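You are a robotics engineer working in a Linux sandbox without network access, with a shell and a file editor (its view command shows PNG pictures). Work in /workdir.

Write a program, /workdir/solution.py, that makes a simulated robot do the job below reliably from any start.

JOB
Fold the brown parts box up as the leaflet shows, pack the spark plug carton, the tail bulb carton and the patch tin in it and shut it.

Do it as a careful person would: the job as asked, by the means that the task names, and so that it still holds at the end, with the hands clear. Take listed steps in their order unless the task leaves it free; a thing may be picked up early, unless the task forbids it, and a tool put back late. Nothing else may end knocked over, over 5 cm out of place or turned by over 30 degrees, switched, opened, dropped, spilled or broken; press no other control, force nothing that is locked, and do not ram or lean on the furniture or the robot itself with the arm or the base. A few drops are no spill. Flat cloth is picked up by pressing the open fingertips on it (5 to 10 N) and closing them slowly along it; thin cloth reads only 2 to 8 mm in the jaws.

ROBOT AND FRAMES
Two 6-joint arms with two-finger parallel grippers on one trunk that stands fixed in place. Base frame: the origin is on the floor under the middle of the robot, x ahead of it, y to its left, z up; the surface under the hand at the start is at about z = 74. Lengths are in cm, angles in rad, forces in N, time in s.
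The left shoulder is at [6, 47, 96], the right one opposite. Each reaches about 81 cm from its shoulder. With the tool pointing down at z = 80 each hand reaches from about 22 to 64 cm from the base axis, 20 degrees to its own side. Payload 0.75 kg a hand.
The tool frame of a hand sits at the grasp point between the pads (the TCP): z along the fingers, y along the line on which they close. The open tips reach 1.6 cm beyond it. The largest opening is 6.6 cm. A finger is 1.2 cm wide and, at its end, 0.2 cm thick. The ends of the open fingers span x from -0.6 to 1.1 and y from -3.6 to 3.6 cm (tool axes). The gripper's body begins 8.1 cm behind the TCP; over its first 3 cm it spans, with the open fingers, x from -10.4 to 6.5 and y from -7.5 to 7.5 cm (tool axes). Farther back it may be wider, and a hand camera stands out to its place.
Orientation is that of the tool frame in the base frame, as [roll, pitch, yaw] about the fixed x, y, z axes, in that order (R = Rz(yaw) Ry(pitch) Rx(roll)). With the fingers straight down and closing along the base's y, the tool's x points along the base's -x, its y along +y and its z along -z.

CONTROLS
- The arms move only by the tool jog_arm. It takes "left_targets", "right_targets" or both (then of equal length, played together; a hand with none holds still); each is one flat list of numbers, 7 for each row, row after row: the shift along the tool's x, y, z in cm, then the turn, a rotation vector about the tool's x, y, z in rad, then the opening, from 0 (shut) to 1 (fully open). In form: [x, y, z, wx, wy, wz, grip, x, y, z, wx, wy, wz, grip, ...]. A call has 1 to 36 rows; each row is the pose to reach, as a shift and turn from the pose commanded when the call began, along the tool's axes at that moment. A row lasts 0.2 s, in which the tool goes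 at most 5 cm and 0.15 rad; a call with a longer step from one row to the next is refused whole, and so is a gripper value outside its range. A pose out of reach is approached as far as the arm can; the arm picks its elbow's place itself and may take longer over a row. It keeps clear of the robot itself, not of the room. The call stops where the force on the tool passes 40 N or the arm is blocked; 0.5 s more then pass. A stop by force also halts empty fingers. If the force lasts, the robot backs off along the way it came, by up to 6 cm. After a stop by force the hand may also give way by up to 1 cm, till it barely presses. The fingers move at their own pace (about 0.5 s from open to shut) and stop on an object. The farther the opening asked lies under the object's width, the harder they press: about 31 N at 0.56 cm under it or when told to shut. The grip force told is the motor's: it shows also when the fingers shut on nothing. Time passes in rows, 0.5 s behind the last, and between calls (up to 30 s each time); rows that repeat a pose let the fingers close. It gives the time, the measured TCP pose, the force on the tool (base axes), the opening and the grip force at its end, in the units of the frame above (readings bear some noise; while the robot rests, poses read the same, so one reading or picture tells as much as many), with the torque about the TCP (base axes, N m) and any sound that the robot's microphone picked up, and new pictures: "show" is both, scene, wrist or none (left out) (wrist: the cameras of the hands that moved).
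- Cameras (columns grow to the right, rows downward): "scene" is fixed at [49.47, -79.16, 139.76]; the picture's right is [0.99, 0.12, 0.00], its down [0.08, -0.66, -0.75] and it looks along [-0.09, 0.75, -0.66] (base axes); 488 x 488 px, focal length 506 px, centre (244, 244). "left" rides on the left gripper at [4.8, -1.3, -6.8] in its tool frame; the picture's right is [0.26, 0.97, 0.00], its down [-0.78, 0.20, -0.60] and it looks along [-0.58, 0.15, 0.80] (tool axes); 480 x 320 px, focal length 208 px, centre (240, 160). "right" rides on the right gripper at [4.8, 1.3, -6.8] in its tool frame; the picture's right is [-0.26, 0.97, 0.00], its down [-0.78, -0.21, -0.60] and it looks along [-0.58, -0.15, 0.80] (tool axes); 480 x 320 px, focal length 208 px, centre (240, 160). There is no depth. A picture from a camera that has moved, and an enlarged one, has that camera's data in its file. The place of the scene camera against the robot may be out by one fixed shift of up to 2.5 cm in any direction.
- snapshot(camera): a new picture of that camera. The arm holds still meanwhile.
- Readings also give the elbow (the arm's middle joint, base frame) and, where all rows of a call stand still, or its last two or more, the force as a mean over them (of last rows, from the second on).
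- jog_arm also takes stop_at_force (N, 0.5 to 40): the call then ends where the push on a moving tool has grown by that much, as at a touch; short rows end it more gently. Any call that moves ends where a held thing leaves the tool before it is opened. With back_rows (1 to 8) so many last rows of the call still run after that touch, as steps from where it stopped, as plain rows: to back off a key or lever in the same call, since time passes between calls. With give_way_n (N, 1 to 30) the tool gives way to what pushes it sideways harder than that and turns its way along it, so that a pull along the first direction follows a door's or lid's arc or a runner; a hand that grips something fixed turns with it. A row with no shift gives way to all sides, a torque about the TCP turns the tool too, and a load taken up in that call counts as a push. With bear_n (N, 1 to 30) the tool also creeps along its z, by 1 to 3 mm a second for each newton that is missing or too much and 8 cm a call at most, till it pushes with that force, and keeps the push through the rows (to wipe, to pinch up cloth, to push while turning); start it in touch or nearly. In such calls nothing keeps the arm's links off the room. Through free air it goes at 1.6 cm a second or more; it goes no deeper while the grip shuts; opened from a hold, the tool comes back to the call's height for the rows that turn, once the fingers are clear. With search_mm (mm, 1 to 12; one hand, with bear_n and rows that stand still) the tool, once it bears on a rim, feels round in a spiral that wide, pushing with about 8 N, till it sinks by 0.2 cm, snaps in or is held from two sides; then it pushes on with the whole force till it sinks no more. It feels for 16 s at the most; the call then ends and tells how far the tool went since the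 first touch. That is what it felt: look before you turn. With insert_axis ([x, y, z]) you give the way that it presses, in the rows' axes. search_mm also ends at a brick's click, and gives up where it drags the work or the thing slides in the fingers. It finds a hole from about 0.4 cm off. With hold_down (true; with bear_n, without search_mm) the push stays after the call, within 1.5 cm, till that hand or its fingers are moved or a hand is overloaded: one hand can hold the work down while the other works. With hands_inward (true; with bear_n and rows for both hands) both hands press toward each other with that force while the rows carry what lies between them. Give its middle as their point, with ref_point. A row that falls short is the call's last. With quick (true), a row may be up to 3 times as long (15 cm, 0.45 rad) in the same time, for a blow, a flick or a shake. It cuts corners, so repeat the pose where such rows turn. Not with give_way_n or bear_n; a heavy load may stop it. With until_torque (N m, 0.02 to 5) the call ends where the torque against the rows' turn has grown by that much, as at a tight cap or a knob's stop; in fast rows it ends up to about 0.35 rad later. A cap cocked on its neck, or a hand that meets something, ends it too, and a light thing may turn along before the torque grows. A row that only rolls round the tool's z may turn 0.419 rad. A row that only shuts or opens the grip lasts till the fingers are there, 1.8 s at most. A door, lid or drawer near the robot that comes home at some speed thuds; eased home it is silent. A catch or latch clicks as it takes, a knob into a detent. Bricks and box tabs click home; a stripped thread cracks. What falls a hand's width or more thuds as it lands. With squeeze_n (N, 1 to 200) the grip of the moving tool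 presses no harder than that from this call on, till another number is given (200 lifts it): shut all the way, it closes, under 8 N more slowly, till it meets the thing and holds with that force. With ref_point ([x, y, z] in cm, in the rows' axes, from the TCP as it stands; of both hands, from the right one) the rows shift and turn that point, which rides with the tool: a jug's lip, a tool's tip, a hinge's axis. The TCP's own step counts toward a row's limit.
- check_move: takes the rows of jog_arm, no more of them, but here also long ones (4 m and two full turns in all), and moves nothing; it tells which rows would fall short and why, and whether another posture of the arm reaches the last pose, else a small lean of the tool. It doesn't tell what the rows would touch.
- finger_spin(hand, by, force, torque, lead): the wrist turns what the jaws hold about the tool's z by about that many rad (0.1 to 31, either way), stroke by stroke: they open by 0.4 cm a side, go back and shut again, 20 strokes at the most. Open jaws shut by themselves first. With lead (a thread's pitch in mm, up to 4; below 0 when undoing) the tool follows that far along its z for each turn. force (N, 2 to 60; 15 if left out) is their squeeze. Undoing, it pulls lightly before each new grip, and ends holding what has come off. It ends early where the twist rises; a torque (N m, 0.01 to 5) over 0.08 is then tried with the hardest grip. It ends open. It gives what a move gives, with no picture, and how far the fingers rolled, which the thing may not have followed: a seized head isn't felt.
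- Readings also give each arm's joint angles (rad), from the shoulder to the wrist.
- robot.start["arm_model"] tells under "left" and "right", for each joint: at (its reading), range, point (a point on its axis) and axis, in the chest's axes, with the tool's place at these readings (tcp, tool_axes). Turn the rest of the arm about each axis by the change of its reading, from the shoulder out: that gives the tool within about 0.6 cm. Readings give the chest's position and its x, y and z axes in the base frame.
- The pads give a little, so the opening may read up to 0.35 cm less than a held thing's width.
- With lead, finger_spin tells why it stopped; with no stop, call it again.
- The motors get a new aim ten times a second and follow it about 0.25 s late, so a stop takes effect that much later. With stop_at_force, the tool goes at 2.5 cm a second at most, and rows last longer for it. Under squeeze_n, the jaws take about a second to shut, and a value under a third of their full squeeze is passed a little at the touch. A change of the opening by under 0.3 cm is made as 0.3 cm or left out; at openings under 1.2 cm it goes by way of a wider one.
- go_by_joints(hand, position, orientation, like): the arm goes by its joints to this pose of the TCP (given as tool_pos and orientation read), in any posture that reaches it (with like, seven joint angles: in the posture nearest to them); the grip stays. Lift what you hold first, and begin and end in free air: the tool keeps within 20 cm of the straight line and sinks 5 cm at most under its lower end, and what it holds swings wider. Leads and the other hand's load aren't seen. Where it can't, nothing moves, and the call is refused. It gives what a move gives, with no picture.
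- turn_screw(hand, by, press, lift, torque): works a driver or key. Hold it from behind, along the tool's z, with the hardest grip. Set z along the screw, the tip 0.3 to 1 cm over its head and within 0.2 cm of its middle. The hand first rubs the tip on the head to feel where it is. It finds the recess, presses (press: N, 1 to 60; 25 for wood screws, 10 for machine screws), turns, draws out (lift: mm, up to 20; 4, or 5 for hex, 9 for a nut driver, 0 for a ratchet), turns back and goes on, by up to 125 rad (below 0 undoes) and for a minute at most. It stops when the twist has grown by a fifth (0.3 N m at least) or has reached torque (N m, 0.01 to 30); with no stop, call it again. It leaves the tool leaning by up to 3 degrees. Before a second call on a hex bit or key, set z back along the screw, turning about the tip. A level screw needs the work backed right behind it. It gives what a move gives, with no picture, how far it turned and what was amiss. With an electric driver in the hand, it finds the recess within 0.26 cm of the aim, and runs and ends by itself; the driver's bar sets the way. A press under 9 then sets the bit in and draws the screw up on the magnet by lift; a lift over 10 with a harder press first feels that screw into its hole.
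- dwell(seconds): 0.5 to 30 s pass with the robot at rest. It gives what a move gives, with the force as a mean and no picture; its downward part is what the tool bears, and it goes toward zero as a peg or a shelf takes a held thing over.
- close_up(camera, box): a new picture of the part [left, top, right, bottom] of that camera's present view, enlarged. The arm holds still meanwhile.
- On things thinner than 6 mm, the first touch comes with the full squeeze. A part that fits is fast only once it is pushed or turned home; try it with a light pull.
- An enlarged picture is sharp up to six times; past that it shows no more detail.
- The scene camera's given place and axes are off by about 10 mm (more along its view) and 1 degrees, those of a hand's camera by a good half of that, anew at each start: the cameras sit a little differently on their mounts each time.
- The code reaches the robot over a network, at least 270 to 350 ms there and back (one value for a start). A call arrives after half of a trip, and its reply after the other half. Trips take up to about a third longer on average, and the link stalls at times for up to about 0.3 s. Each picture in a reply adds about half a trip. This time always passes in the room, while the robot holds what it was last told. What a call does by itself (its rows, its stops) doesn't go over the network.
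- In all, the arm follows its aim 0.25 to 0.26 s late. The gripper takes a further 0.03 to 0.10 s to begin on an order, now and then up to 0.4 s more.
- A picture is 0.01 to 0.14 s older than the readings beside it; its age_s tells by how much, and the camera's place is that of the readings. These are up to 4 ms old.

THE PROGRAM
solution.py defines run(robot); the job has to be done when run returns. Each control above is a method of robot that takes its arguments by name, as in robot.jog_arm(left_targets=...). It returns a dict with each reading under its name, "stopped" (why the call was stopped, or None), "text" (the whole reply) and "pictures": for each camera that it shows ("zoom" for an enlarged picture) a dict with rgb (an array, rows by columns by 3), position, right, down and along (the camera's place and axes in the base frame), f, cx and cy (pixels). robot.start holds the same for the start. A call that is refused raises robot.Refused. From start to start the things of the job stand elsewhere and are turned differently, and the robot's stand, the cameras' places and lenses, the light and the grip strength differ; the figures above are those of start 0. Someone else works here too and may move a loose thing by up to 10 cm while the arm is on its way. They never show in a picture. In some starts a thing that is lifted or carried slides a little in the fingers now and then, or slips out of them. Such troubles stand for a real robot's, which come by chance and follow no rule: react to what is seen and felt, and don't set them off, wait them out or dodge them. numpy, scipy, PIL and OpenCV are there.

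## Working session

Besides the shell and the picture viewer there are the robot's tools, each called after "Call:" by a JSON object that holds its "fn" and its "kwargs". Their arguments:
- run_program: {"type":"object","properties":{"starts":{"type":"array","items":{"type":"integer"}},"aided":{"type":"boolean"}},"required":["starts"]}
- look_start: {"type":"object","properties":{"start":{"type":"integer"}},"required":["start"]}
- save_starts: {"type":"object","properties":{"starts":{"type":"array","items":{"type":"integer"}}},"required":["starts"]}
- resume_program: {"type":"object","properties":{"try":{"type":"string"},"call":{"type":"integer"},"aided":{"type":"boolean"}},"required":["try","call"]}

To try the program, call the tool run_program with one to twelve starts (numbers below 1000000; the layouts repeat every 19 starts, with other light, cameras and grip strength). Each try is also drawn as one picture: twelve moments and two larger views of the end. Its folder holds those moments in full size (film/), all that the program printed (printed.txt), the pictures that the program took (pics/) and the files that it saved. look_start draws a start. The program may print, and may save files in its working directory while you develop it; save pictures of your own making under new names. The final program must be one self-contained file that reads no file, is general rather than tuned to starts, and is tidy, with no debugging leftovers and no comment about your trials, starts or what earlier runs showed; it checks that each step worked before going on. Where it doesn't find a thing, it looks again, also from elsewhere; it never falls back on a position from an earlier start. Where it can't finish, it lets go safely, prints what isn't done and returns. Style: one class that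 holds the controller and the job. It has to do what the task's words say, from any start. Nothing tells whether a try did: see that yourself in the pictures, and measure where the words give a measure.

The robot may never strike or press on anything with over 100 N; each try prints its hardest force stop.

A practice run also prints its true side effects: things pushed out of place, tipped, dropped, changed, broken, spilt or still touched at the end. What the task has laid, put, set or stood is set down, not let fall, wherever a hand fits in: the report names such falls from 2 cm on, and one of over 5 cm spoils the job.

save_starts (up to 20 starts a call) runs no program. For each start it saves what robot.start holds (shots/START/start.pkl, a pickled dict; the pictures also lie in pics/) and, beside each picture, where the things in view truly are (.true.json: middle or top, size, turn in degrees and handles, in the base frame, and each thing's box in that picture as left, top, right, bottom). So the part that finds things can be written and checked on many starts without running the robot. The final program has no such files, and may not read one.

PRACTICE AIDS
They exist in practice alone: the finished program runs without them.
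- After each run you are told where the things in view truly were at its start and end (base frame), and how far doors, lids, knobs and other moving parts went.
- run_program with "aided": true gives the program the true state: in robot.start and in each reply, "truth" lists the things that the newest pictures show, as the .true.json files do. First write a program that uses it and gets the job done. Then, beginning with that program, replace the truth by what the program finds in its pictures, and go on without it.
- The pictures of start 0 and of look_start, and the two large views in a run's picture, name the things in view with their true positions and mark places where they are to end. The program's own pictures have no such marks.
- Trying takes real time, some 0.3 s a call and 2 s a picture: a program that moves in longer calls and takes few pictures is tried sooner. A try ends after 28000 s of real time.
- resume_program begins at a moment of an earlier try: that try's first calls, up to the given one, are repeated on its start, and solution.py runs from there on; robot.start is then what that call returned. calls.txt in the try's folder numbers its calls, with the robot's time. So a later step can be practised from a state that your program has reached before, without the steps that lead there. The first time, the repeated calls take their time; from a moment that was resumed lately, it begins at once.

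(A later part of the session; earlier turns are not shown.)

View /tmp/o1.png

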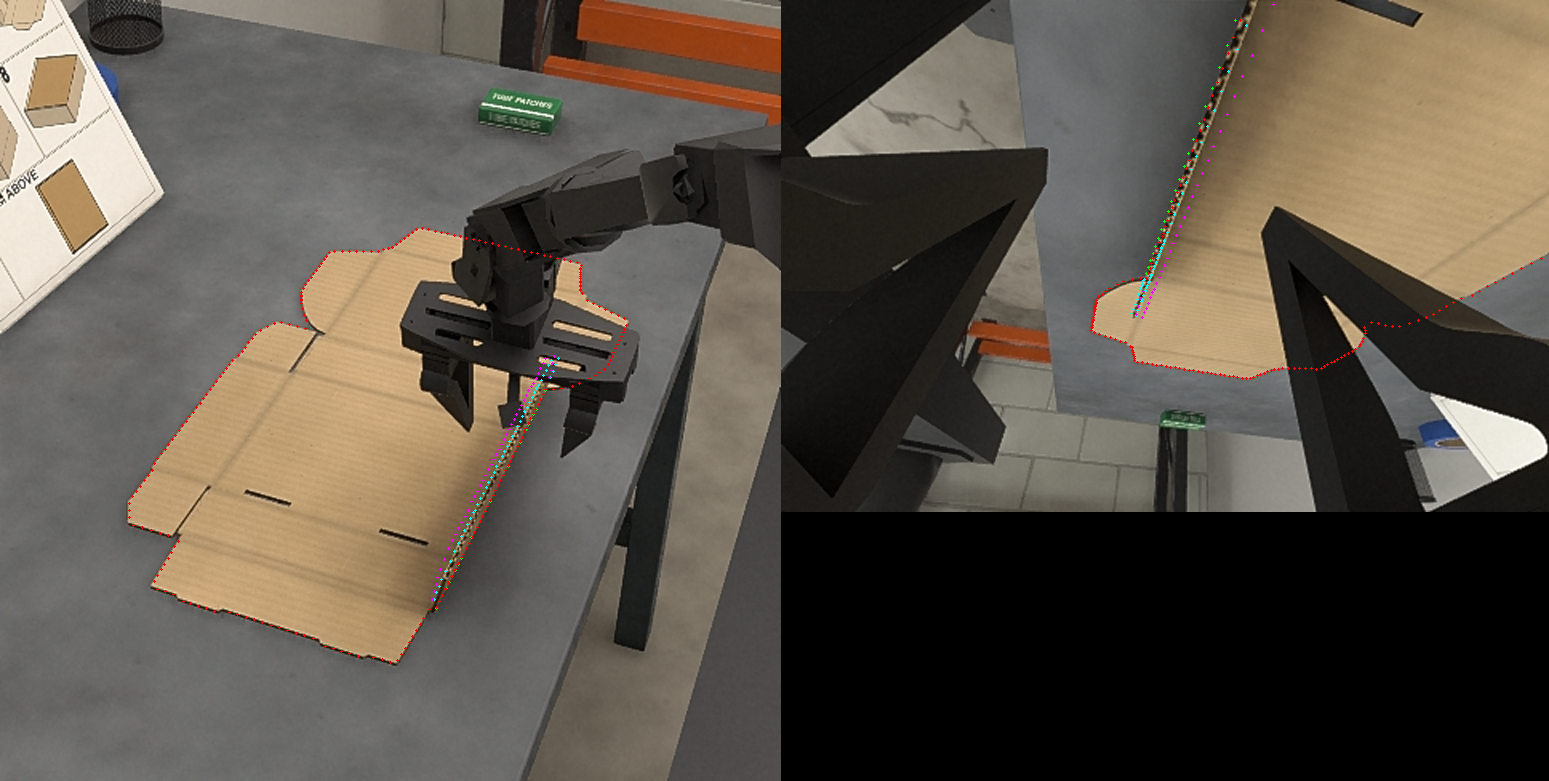

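```bash
cd /workdir; ls; wc -l src/*.py solution.py; cat dev/x4.py; cat dev/x3.py; cat dev/h.py
```

```text
dev
pics
runs
shots
solution.py
src
start0
tools
   210 src/a_head.py
   220 src/b_sight.py
   187 src/c_motion.py
    68 src/d_vision.py
   104 src/e_setup.py
   165 src/f_look.py
   167 src/g_hand.py
   362 src/h_job.py
  1583 solution.py
  3066 total
def roll_over(self, plane):
    arc = [(polar(9, angle), polar(9, angle) + (3.7, -4.1)) for angle in (37, 50, 60, 70, 80, 90, 100)]
    self.toes(plane, arc[0])
    self.settle(plane.arm)
    self.toes(plane, *arc[1:], step=1, squeeze_n=30)
    for row in (((-2.5, 7.7), (.6, 4.3)), ((-2.1, 6.9), (.4, 4.6), 2, 1), ((-1.1, 6.5), (.4, 4.9), 7, 4),
                ((-1.35, 5.9), (.4, 4.5), 14, 6), ((-1.7, 5.5), (.4, 4.1), 14, 3), ((-1.75, 5), (.35, 3.7), 16, 3), ((-1.75, 4.5), (.25, 3.2), 17, 3)):
        self.toes(plane, row, step=.4, turn=.07, rest=2)
    self.toes(plane, ((-3.5, 3.4), (.4, 2.4), 4), step=.5, turn=.07)
    self.lift_off(self.lid_arm, 10)
    self.park(self.lid_arm)
    self.toes(plane, ((-4.1, 2.7), (.4, 2.3)), ((-3.5, 1.6), (.4, 1.5)), ((-2.5, .9), (.4, .9)), step=.7, turn=.07)
    self.seat_tabs(plane); print(self.clicks, self.diag())
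    if self.true_folds()['front']>80 and self.clicks<2:
        self.folds.update(front=90,top=80,inner=100); self.look(plane.arm); self.press_wall(); print(self.clicks, self.diag())
Dev.roll_over=roll_over
def run(robot):
    d=resumed(robot,'084_start27','fold_ears'); d.reply=robot.start; d.n=412
    for a in d.arms: a.width=d.opening(a); d.resync(a); d.aim_at_rest(a)
    d.pose=vec(37.5,-1.1,178.8); d.folds.update(front=33,inner=21)
    d.roll_over(d.crease_plane(d.front_arm, "front", (-.4, -FRONT), -90, 180, 2))
def run(robot):
    d=resumed(robot,'077_start11','pack'); d.folds['near wing']=90
    if d.steps('shut'): d.finish()


# ======================================================================== practice harness
import pickle, os, sys, time, traceback
np.set_printoptions(precision=2, suppress=True, linewidth=220)
import types; sys.modules['solmod']=types.ModuleType('solmod'); sys.modules['solmod'].Way=Way; Way.__module__='solmod'
TNAME={'front':'front wall','top':'wall top','inner':'inner wall','back':'back wall','lid':'lid','flap':'lid flap'}
def short(n): return ''.join(w[0] for w in n.split()) if ' ' in n else n
def log(*a):
    with open('log.txt','a') as f: print(*a,file=f)
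class Dev(BoxJob):
    verbose=True
    def __init__(s,robot):
        s.n=0; s.truth={}; s.note(robot.start); super().__init__(robot)
    def note(s,r):
        s.seen={x['name'].replace('brown parts ','').replace('box ',''):x for x in r.get('truth') or []}; s.truth.update(s.seen)
    def call(s,control,**k):
        s.n+=1; r=super().call(control,**k); s.note(r)
        if r.get('stopped'): s.say('STOPPED',r['stopped'][:70],[r[h+'_force'] for h in('left','right')])
        for l in r['text'].split('\n'):
            if 'heard' in l or 'short' in l: s.say('NOTE',l[:120])
        return r
    def true_pose(s):
        if 'box' not in s.truth: return s.pose
        b=s.truth['box']; m=s.mirror[1]
        return vec(b['centre'][0],b['centre'][1]*m,(b['yaw'] if m>0 else 180-b['yaw'])%360)
    def tname(s,n):
        if n in TNAME: return TNAME[n]
        if ' ' not in n or 'tab' in n: return None
        h,p=n.split(' ',1); return ('right ' if (h=='near')==(s.mirror[1]>0) else 'left ')+{'wing':'lid wing'}.get(p,p)
    def true_folds(s): return {n:s.truth.get(s.tname(n),{}).get('now',0.) for n in PANELS}
    def state(s): return {k:v for k,v in s.__dict__.items() if k not in('robot','lastfit','fits')}
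    def save(s,name):
        pickle.dump(s.state(),open(name+'.pkl','wb')); s.say('saved',name)
    def load(s,f): s.__dict__.update(pickle.load(open(f,'rb')))
    def ang(s):
        return ' '.join(f"{short(n)}={a:.0f}"+('' if s.tname(n) in s.seen else '?') for n,a in s.true_folds().items() if abs(a)>1.5 and not(s.locked and n not in('back','lid','flap','near wing','far wing') and abs(a-90)<(12 if n in('top','inner') else 6)))
    def diag(s):
        if 'box' not in s.seen: return s.ang()
        e=s.true_pose(); return f"{s.ang()} box({e[0]:.1f},{e[1]:.1f},{e[2]:.0f})t{s.truth['box']['tilt']}"
    def say(s,*a): log(f"{s.n:3d}",*a)
    def look(s,arm=None,sought=None,*a,**k):
        s.fits=[]; r=super().look(arm,sought,*a,**k); s.lastfit=next(f for f in s.fits if f.pose is s.pose); t=s.true_folds(); e=s.pose-s.true_pose(); e[2]=wrapped(e[2])
        s.say('look',(sought,) if sought else (),'moved %.1f'%r,'pose',s.pose.round(1),'err',e.round(2),'share %.2f'%s.lastfit.share,[int(f.support) for f in s.fits],' '.join(f"{short(n)}={s.folds[n]:.0f}/{t[n]:.0f}" for n in PANELS if abs(s.folds[n])>3 or abs(t[n])>3)); return r
    def fit_box(s,*a):
        f=super().fit_box(*a); s.fits.append(f); return f
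    def force(s,a): return (vec(*s.reply[a.name+'_force'])*s.mirror@s.box_rot()).round().astype(int)
    def work(s,plane,toe,*rows,**k):
        super().work(plane,toe,*rows,**k)
        if s.verbose: a=plane.arm; s.say('   ',a.name[0],np.array(rows[-1],float),'in',s.toe_at(plane,-1),'out',s.toe_at(plane,1),'w',s.opening(a),'sh %.1f'%s.outer_share(plane),'F',s.force(a),s.diag())
    def carry(s,name,*a,**k):
        r=super().carry(name,*a,**k); t=s.truth.get(name); s.say('carry',name,r,s.places[name],'true',t and (t['centre'],t['yaw'],t['tilt'])); return r
    def spot(s,name,view,*a,**k):
        r=super().spot(name,view,*a,**k); t=s.truth.get(name); m=s.mirror[1]
        s.say('  spot',name,view.arm and view.arm.name,r if r is None or not t else (r.round(1),(r[:2]-vec(t['centre'][0],t['centre'][1]*m)).round(2),round(wrapped(r[2]-t['yaw']*m,180))))
        return r
    def zoom(s,*p,r=20): s.scene_view(s.from_box(*(p or (0,4,4))),r)
    def steps(s,names):
        for n in names.split():
            s.say('== ',n,'t=%.0f'%s.reply['clock']); trouble=s.attempt(getattr(s,n))
            if trouble:
                s.say('FAILED',n,trouble,s.diag()); print(s.n,'FAILED',n,trouble,s.diag()); s.zoom(r=30); return False
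            s.say('done',n,s.diag()); s.save(n); print(s.n,n,end='; ')
        return True
    def withdraw(s):
        s.say('WITHDRAW',s.diag()); print(s.n,'WITHDRAW',sys.exc_info()[1],end='; '); log(''.join(l for l in traceback.format_exc().splitlines(True) if 'File' in l or l[0]!=' ')); super().withdraw()
    def finish(s):
        for arm in s.arms: s.park(arm,12)
        s.call('dwell',seconds=20); s.zoom(); s.say('END',s.diag()); print('END',s.diag())
def resumed(robot,run,name):
    d=Dev(robot); d.load(f'/workdir/runs/{run}/{name}.pkl'); return d
import glob
def auto(robot,*runs):
    for pat in runs:
        for f in sorted(glob.glob(f'/workdir/runs/{pat}/*.pkl'),reverse=True):
            r=pickle.load(open(f,'rb'))['reply']
            if r['left_joint angles']==robot.start['left_joint angles'] or (abs(r['clock']-robot.start['clock'])<3 and norm(vec(*r['left_joint angles'],*r['right_joint angles'])-vec(*robot.start['left_joint angles'],*robot.start['right_joint angles']))<.01):
                d=Dev(robot); d.load(f); print('from',f.split('runs/')[1],end='; '); d.origin=os.path.basename(f)[:-4]; return d
    raise SystemExit('no checkpoint')
```

```bash
cd /workdir; cat src/h_job.py
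```

```text
    # ------------------------------------------------------------------------------------ folding the tray

    def fold_sides(self):
        for hand, sign, pose, tilt in 2 * (("near", 1, vec(45, 7, 180), 15), ("far", -1, vec(38.5, 11, 180), 5)):
            plane = self.crease_plane(self.front_arm, f"{hand} side", (SIDE * sign, -3), 90 - 90 * sign, 90, tilt, WALL)
            splayed = [{f"{hand} {end} ear": angle for end in ("front", "back")} for angle in (0, -10, -22)]
            if self.folds[plane.name] < 82.5:
                self.crease(plane, pose, 84, 149, splayed)

    def fold_ear(self, arm, hand, end):
        """Turns an ear in about its upright crease, beyond square. Tells whether it stayed in the fingers."""
        name, across, along = f"{hand} {end} ear", (1 if hand == "near" else -1), (1 if end == "back" else -1)
        lean = 3 / np.tan(rad(self.folds[f"{hand} side"]))

        def outward(angle):
            return vec(-across * np.sin(rad(angle)), along * np.cos(rad(angle)), 0)

        sense = np.sign(self.box_rot() @ outward(80) @ (self.from_box(9 * across, 7 * along, 0) - arm.shoulder))

        def way(angle, width=0, up=3.2, aside=0):
            rot = tool_rot(self.pose[2] + bearing(sense * outward(max(angle, -15))))
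            return self.way(arm, vec(across * (SIDE + .1 + aside), along * 7.3, up) + 3.6 * outward(angle), rot, width)

        self.travel(arm, way(self.folds[name], OPEN, 8, lean), 8)
        if self.look(arm, name) > 4:
            raise Miss("the box has moved")
        start = self.folds[name]
        self.move(arm, way(start, 3.5, 7, lean), rest=2)
        self.settle(arm)
        self.move(arm, way(start, 3.5, 3, lean))
        self.move(arm, way(start, 0, 3, lean), rest=2, squeeze_n=12)
        if not self.pinching(arm):
            self.let_go(arm, 3.5, 6)
            return False
        self.move(arm, *(way(angle) for angle in np.linspace(start + 15, 152, 10)), turn=.14, rest=2)
        self.call("dwell", seconds=4)
        held = self.pinching(arm)
        self.move(arm, *(way(angle) for angle in np.linspace(137, 95, 4)), turn=.14)
        self.move(arm, way(95, 3), way(95, 3), way(95, 3, 9))
        self.folds[name] = 88 if held else 45
        return held

    def fold_ears(self):
        for arm, end, held in ((self.front_arm, "front", 20), (self.lid_arm, "back", -15)):
            holder = self.other(arm)
            self.drag(MIDDLE_STATION)
            self.hold(holder, 0, held, self.leaning(holder, [self.from_box(0, held, 0)]), toe=HEEL)
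            for hand in ("near", "far"):
                if (hand, end) not in self.ears_in and not any(self.fold_ear(arm, hand, end) for _ in range(4)):
                    raise Miss(f"the {hand} {end} ear slips")
                self.ears_in.add((hand, end))
            self.lift_off(holder)
        self.park(self.lid_arm)

    def raise_front(self, plane):
        """Gets a fingertip under the lifted edge of the front and pushes the whole front upright once."""
        arc = [(*polar(9.2, angle) + (0, .15), -45, 3.5) for angle in (*range(10, 91, 10), 97, 97, 97, 80, 65, 50, 38)]
        self.work(plane, OUTER, (12.5, 2, -45, 3.5))
        self.settle(plane.arm)
        self.work(plane, OUTER, (11.8, .5, -42, 3.5), (9.7, .5, -42, 3.5), step=.7)
        self.work(plane, OUTER, *arc, (13, 4, -48, 3.5), step=1.2)

    def toes(self, plane, *rows, **options):
        """Leads the inner and the outer toe through pairs of places, each pair with its press and push, if any."""
        self.work(plane, INNER, *((*inner, bearing(vec(*outer) - inner), norm(vec(*outer) - inner), *forces)
                                  for inner, outer, *forces in rows), **options)

    def roll_over(self, plane):
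        """Stands the front wall up against the outer finger while the inner one folds the inner wall over the ears.
        It presses close to the wall's top on the way, so that the outer of the two creases there bends fully."""
        if self.folds["top"] + self.folds["inner"] < 60:
            arc = [(polar(9, angle), polar(9, angle) + (3.7, -4.1)) for angle in (37, 50, 60, 70, 80, 90, 100)]
            arc += [((-2.85, 8.1), (.6, 4.1))]
        else:
            arc = [((6, 8.9), (10.1, 4)), ((2.9, 8.9), (7, 4)), ((-.1, 8), (4, 3.1)), ((-2.6, 7.6), (.7, 3.6))]
        self.toes(plane, arc[0])
        self.settle(plane.arm)
        self.toes(plane, *arc[1:], step=1, squeeze_n=30)
        self.toes(plane, ((-3.5, 6.75), (.4, 3.9)), ((-3.4, 5.9), (.3, 3.9)), ((-2.7, 6), (.3, 4.15), 3, 1),
                  ((-1.9, 6), (.2, 4.5), 6, 3), ((-1.9, 5.2), (.25, 3.75), 14, 3), ((-1.9, 4.5), (.2, 3.1), 17, 3),
                  step=.4, turn=.07, rest=5)
        self.toes(plane, ((-3.5, 3.4), (.4, 2.4), 4), step=.5, turn=.07)
        self.lift_off(self.lid_arm, 10)
        self.park(self.lid_arm)
        self.toes(plane, ((-4.1, 2.7), (.4, 2.3)), ((-3.5, 1.6), (.4, 1.5)), ((-2.5, .9), (.4, .9)), step=.7, turn=.07)

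    def seat_tabs(self, plane):
        """Pinches the doubled wall and rocks it until both tabs click into the floor."""
        self.work(plane, MIDDLE, (-.7, .8, 0, 2), rest=3, squeeze_n=200)
        self.work(plane, MIDDLE, (-.33, .85, 0, 1, 0, 0, 0), rest=3)
        for rock in range(5, 11):
            if self.clicks < 2 and (rock < 8 or self.opening(plane.arm) > 1.05):
                for roll, press in ((-rock, 0), (rock, 8)):
                    self.work(plane, MIDDLE, (-.33, .85, roll, 1, press, 0, 0), rest=2)
        self.work(plane, MIDDLE, (-.33, .9, 0, 1, 0, 0, 0))
        self.toes(plane, ((-2.5, .9), (.4, .9)), ((-4.3, 2), (.8, 2)), ((-5, 6), (1.5, 5)), ((-3, 12), (3.5, 11)), step=1)

    def press_wall(self):
        """Presses down on the doubled wall until both tabs have clicked."""
        for x, y in ((3, -6.9), (-3, -6.9), (0, -7.2), (0, -6.6)):
            if self.clicks < 2:
                self.hold(self.front_arm, x, y, tool_rot(self.pose[2] + 90, 10), 26, z=RIM_HEIGHT)
                self.lift_off(self.front_arm, 3)

    def fold_front(self):
        """Stands the front wall up, rolls the inner wall over the ears and locks its tabs in the floor."""
        arm, holder = self.arms
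        edge = self.crease_plane(arm, "inner", (0, -13.3), -90, 180, 8, 5.05)
        plane = self.crease_plane(arm, "front", (-.4, -FRONT), -90, 180, 2)
        guesses = [{"front": front, "top": top, "inner": inner}
                   for front, top, inner in ((90, 80, 100), (55, 55, 35), (52, 40, 65), (85, 75, 45))]
        for _ in range(6):
            self.look(arm, guesses=[{}, *guesses])
            if self.folds["front"] > 80 and self.folds["top"] + self.folds["inner"] > 150:
                self.press_wall()
                if self.clicks >= 2:
                    self.folds.update(front=90, top=90, inner=90)
                    self.locked = True
                    return
                continue
            if self.folds["front"] < 25:
                self.crease(edge, MIDDLE_STATION, 11, 50, top=40, squeeze=4)
            self.drag(MIDDLE_STATION)
            self.travel(arm, self.in_plane(plane, OUTER, 13, 8, -25, 5), 12 if self.folds["front"] > 25 else 8)
            self.hold(holder, 0, 1, tool_rot(self.pose[2] + 180, 5, 30), 12)
            if self.folds["front"] < 25:
                self.raise_front(plane)
            self.look(arm, "front")
            if self.folds["front"] < 25:
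                self.withdraw()
                continue
            self.roll_over(plane)
            self.seat_tabs(plane)
            self.folds.update(guesses[0])
        raise Miss("the front wall does not lock")

    def fold_lid_flaps(self):
        arm = self.lid_arm
        for name, sign, tilt in (("near wing", 1, 4), ("far wing", -1, -4)):
            self.crease(self.crease_plane(arm, name, (9.2 * sign, 21.5), 90 - 90 * sign, -90, tilt, 4.27), LID_STATION, 91, 160)
        self.crease(self.crease_plane(arm, "flap", (0, 27.05), 90, 180, 3, 4.4), LID_STATION, 44, 92)

    def behind_lid(self, plane, back, lid, out=.35, press=0, push=0):
        """The way that sets the shut fingers against the lid's outside, nearer to its crease as it comes over."""
        along = np.interp(back + lid, (90, 112), (12.5, 4))
        return self.in_plane(plane, MIDDLE, *on_lid(back, lid, along, out=out), -45, 0, press, push)

    def lift_lid(self, plane):
        """Lifts the lid by its flap, so that a finger finds room under it afterwards."""
        arm, (back, lid, flap) = plane.arm, (self.folds[name] for name in ("back", "lid", "flap"))

        def row(back, flap, down=2.9, width=0):
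            return *on_lid(back, lid, LID, flap, down), back + lid + flap - 90, width

        self.travel(arm, self.in_plane(plane, MIDDLE, *row(back, flap, 6.5, 3)))
        self.settle(arm)
        self.work(plane, MIDDLE, row(back, flap, 2.9, 3), step=1)
        self.work(plane, MIDDLE, row(back, flap), rest=2, squeeze_n=20)
        if self.pinching(arm):
            self.work(plane, MIDDLE, *(row(angle, np.interp(angle, (0, 30), (flap, 40))) for angle in (10, 20, 30, 45, 62)),
                      step=1.5, rest=3)
            self.work(plane, MIDDLE, row(45, 45), row(30, flap), step=1.5)
        self.let_go(arm, 3, 5)

    def raise_back(self):
        """Bends the back wall upright once, so that it stays part of the way up."""
        holder, arm = self.arms
        plane = self.crease_plane(arm, "lid", (0, 0), 90, 180, 3)
        self.drag(SHUT_STATION)
        self.hold(holder, 1.2, -4.3, tool_rot(self.pose[2] + 180, 8, -8), 13)
        for _ in range(6):
            if self.look(holder, "back") > 3:
                raise Miss("the box has moved")
            back, lid = self.folds["back"], self.folds["lid"]
            if back > 26:
                self.lift_off(holder, 9)
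                return
            if back + lid < 10:
                self.lift_lid(plane)
                continue
            edge = on_lid(back, lid)
            self.travel(arm, self.in_plane(plane, MIDDLE, edge[0] + 8, edge[1] + 2, -40, 0))
            self.work(plane, MIDDLE, (edge[0] + 4, edge[1] - 2.2, -45, 0), (*on_lid(back, lid, 12.5, out=1.6), -45, 0), step=1.5)
            self.move(arm, *(self.behind_lid(plane, angle, 0) for angle in np.linspace(back + 5, 90, 9)), step=1.5, rest=4)
            self.move(arm, *(self.behind_lid(plane, angle, 0) for angle in (80, 70, 60, 50, 40, 30)),
                      self.in_plane(plane, MIDDLE, 31, 8, -45, 0), step=1.5)
            self.folds.update(back=34, lid=2)
        raise Miss("the back wall does not come up")

    # ----------------------------------------------------------------------------------------------- packing

    def is_packed(self, name):
        """Whether a thing lies in the box, clear of where the lid's flaps come down. If so, its outline is noted."""
        place = self.places[name]
        if name not in self.packed and place is not None:
            outline = self.to_box(vec(*place[:2], TABLE))[:2], THINGS[name].size[:2], place[2] - self.pose[2]
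            if (abs(cv2.boxPoints(outline) - (0, .7)) < (8.7, 6.9)).all():
                self.packed[name] = outline
        return name in self.packed

    def free_slot(self, name):
        """The place in the box, nearest to the one meant for a thing, that has room for it and for the fingers."""
        thing = THINGS[name]
        spare = vec(7.6, 6.2) - thing.size[1::-1] / 2
        spots = [vec(x, y + .5) for x in np.linspace(-spare[0], spare[0], 25) for y in np.linspace(-spare[1], spare[1], 5)]
        for spot in sorted(spots, key=lambda spot: norm(spot - (thing.slot, SLOT_Y))):
            outline = spot, thing.size[:2] + (1.2, 2.4), 90
            if not any(cv2.rotatedRectangleIntersection(outline, other)[0] for other in self.packed.values()):
                return *self.from_box(*spot, 0)[:2], BOARD, self.pose[2] + 90
        raise Miss(f"there is no room for the {name}")

    def pack(self):
        self.locate(*THINGS)
        for name in sorted(THINGS, key=lambda name: self.places[name][1]):
            for _ in range(6):
                self.locate(name)
                if self.is_packed(name):
                    break
                self.drag(MIDDLE_STATION + (0, 4 * np.sign(self.places[name][1]), 0))
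                goals = [self.free_slot(name)]
                plan = self.plan_carry(name, goals, 0)
                if plan is None:
                    self.put_aside(name)
                elif self.carry(name, goals, into_box=True):
                    seen = self.spot(name, self.hand_view(plan.arm), BOARD)
                    self.places[name] = self.places[name] if seen is None else seen
            else:
                raise Miss(f"the {name} could not be packed")

    # ---------------------------------------------------------------------------------------------- shutting

    def lower_lid(self, plane):
        """Brings the back wall upright and the lid more than half way down, and keeps it there."""
        arm, holder = plane.arm, self.front_arm
        self.hold(holder, 0, -7.3, tool_rot(self.pose[2] + 90, 45), 12, HEEL, RIM_HEIGHT, 6)
        back, lid = self.folds["back"], self.folds["lid"]
        low = np.clip(lid + 20, 54, 62)
        if lid < 15:
            ways = [self.behind_lid(plane, back, lid, 2.5),
                    *(self.behind_lid(plane, angle, lid) for angle in np.linspace(back + 5, 90, 6)),
                    *(self.behind_lid(plane, 90, angle, .3, *polar(3, 90 - angle)) for angle in np.linspace(lid + 8, low, 7))]
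        else:
            ways = [self.in_plane(plane, MIDDLE, *row) for row in (
                (*on_lid(back, 0, -.8, out=2), -45, 0),
                *((*on_lid(angle, 0, -.8, out=.35), -45, 0, 0, push) for angle, push in zip(np.linspace(back, 90, 4), range(4))),
                (*on_lid(90, lid / 2, 0, out=.35), -45, 0, 1, 3),
                *((*on_lid(90, angle, along, out=.3), -45, 0, *polar(3, 90 - angle))
                  for angle, along in zip(np.linspace(lid + 5, low, 4), (1, 2, 3, 4))))]
        self.travel(arm, ways[0]._replace(pos=ways[0].pos + 10 * self.box_rot()[:, 1] + 2 * UP))
        self.move(arm, ways[0])
        self.settle(arm)
        self.move(arm, *ways[1:], step=1.2, rest=3)
        self.move(holder, Way(force=np.zeros(3)), *(self.way(holder, (0, y, z), holder.aim.rot, toe=HEEL)
                                                     for y, z in ((-11, 9), (-14, 14))))
        self.folds.update(back=90, lid=low)

    def back_box(self, plane):
        """Takes the hand off the lid and plants its fingers on the table behind the box."""
        self.work(plane, MIDDLE, (5, 12, -45, 0), (12, 8, -12, 0), (12, 1, -12, 0))
        self.settle(plane.arm)
        self.work(plane, MIDDLE, (8.9, .8, -12, 0), step=1)
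        self.settle(plane.arm)
        self.work(plane, MIDDLE, (8.9, .2, -12, 0), (8.9, .2, -12, 0, 15), step=.5, rest=2)

    def tuck(self, plane):
        """Takes the lid over with a fingertip on its flap, which leads the flap in behind the front wall.
        The other fingertip then presses the lid down."""
        arm = self.front_arm
        front = self.crease_plane(arm, "flap", (0, 0), -90, 180)

        def on_flap(lid, flap, out=.2):
            return on_lid(90, lid, LID, flap, 2.65, out) * (-1, 1)

        def lead(path, push):
            for lid, flap, more in path:
                self.work(front, OUTER, (*on_flap(lid, flap), -40, 4.2, 1, push + more), step=.5)
                push = np.clip(push + more + 1.5 * (self.toe_at(front, OUTER) - on_flap(lid, flap))[0], 0, 7)
            return push

        self.work(front, OUTER, (13, 17, -40, 4.2))
        self.look(arm, "lid")
        lid, flap = self.folds["lid"] + self.folds["back"] - 90, self.folds["flap"]
        self.work(front, OUTER, (*on_flap(lid, flap, 3), -40, 4.2))
        self.settle(arm)
        self.work(front, OUTER, (*on_flap(lid + 2, flap + 12), -40, 4.2, .5), step=.7, rest=2)
        self.back_box(plane)
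        push = lead([(max(60, lid + 2), max(71, flap + 14), 1), (max(63, lid + 3), max(82, flap + 18), .5)], 0)
        if self.look(arm, guesses=[{"back": 90, "lid": max(63, lid + 3), "flap": 82}, *SPRUNG]) < 1.5 and self.folds["back"] > 80:
            push = lead([(66, 90, .6), (67.3, 99, .6), (68.8, 107, .5), (70.5, 111, .3)], push)
            self.work(front, OUTER, (5.75, 7, -22, 4.26, 1, push), (6, 6.45, -20, 4.37, 1, .8 * push), (7.3, 6.3, -12, 5, 1),
                      (8.3, 6.3, 0, 5.3, 1), (8.3, 6.3, 9, 5.35, 2), step=.5, turn=.06, rest=3)
        self.move(plane.arm, Way(force=np.zeros(3)))
        self.work(plane, MIDDLE, (12, 2, -12, 0), (20, 12, -12, 0))
        self.work(front, OUTER, (9, 9, -10, 5), (12, 15, -25, 5))

    def press_lid(self):
        """Presses the lid's front edge down level with the rim."""
        arm = self.front_arm
        front = self.crease_plane(arm, "lid", (0, 0), -90, 180)
        self.travel(arm, self.in_plane(front, MIDDLE, 5, 10.5, -10, 0))
        self.settle(arm)
        self.work(front, MIDDLE, (5, 7, -10, 0, 1), (5, RIM_HEIGHT + .2, -10, 0, 2), step=.5, rest=3)
        self.work(front, MIDDLE, (5, 8, -10, 0), (9, 14, -10, OPEN))

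    def is_shut(self):
        """Looks along the lid from behind, where a gap shows best."""
        arm = self.lid_arm
        self.park(self.front_arm)
        self.travel(arm, self.way(arm, (7, 20, 8), tool_rot(self.pose[2] - 105, 25), OPEN))
        self.look(arm, "lid", [{"back": 90, "flap": 90}, *SPRUNG])
        self.park(arm)
        return self.folds["back"] > 83 and self.folds["back"] + self.folds["lid"] > 177

    def shut(self):
        plane = self.crease_plane(self.lid_arm, "lid", (0, 0), 90, 180, 3)
        guesses = [{}, *SPRUNG, *({"back": 88, "lid": lid, "flap": 90} for lid in (80, 92))]
        for _ in range(10):
            self.look(self.front_arm, guesses=guesses)
            if self.folds["lid"] > 68 and self.is_shut():
                return
            if self.folds["lid"] > 68:
                self.press_lid()
                continue
            if self.folds["back"] + self.folds["lid"] < 105:
                self.drag(SHUT_STATION)
            if self.folds["back"] < 20:
                self.raise_back()
            self.lower_lid(plane)
            self.tuck(plane)
        raise Miss("the lid does not stay shut")

    # --------------------------------------------------------------------------------------------- the job

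    def attempt(self, step):
        """Does a step, beginning it anew after a mishap. Returns what is still amiss, if anything."""
        for again in range(6):
            try:
                if again:
                    with suppress(Miss):
                        self.look()
                return step()
            except (Miss, self.robot.Refused) as mishap:
                trouble = str(mishap)
                self.withdraw()
        return trouble

    def run(self):
        steps = {"finding the box": self.calibrate, "clearing room": self.clear_table, "the sides": self.fold_sides,
                 "the ears": self.fold_ears, "the front wall": self.fold_front, "the lid's flaps": self.fold_lid_flaps,
                 "the back wall": self.raise_back, "packing": self.pack, "shutting": self.shut}
        for index, step in enumerate(steps.values()):
            trouble = self.attempt(step)
            if trouble:
                print(f"Stopped because {trouble}. Not done: {', '.join(list(steps)[index:])}.")
                return
        for arm in self.arms:
            self.park(arm, 12)
        print("The box is folded, packed and shut.")


def run(robot):
    BoxJob(robot).run()
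```

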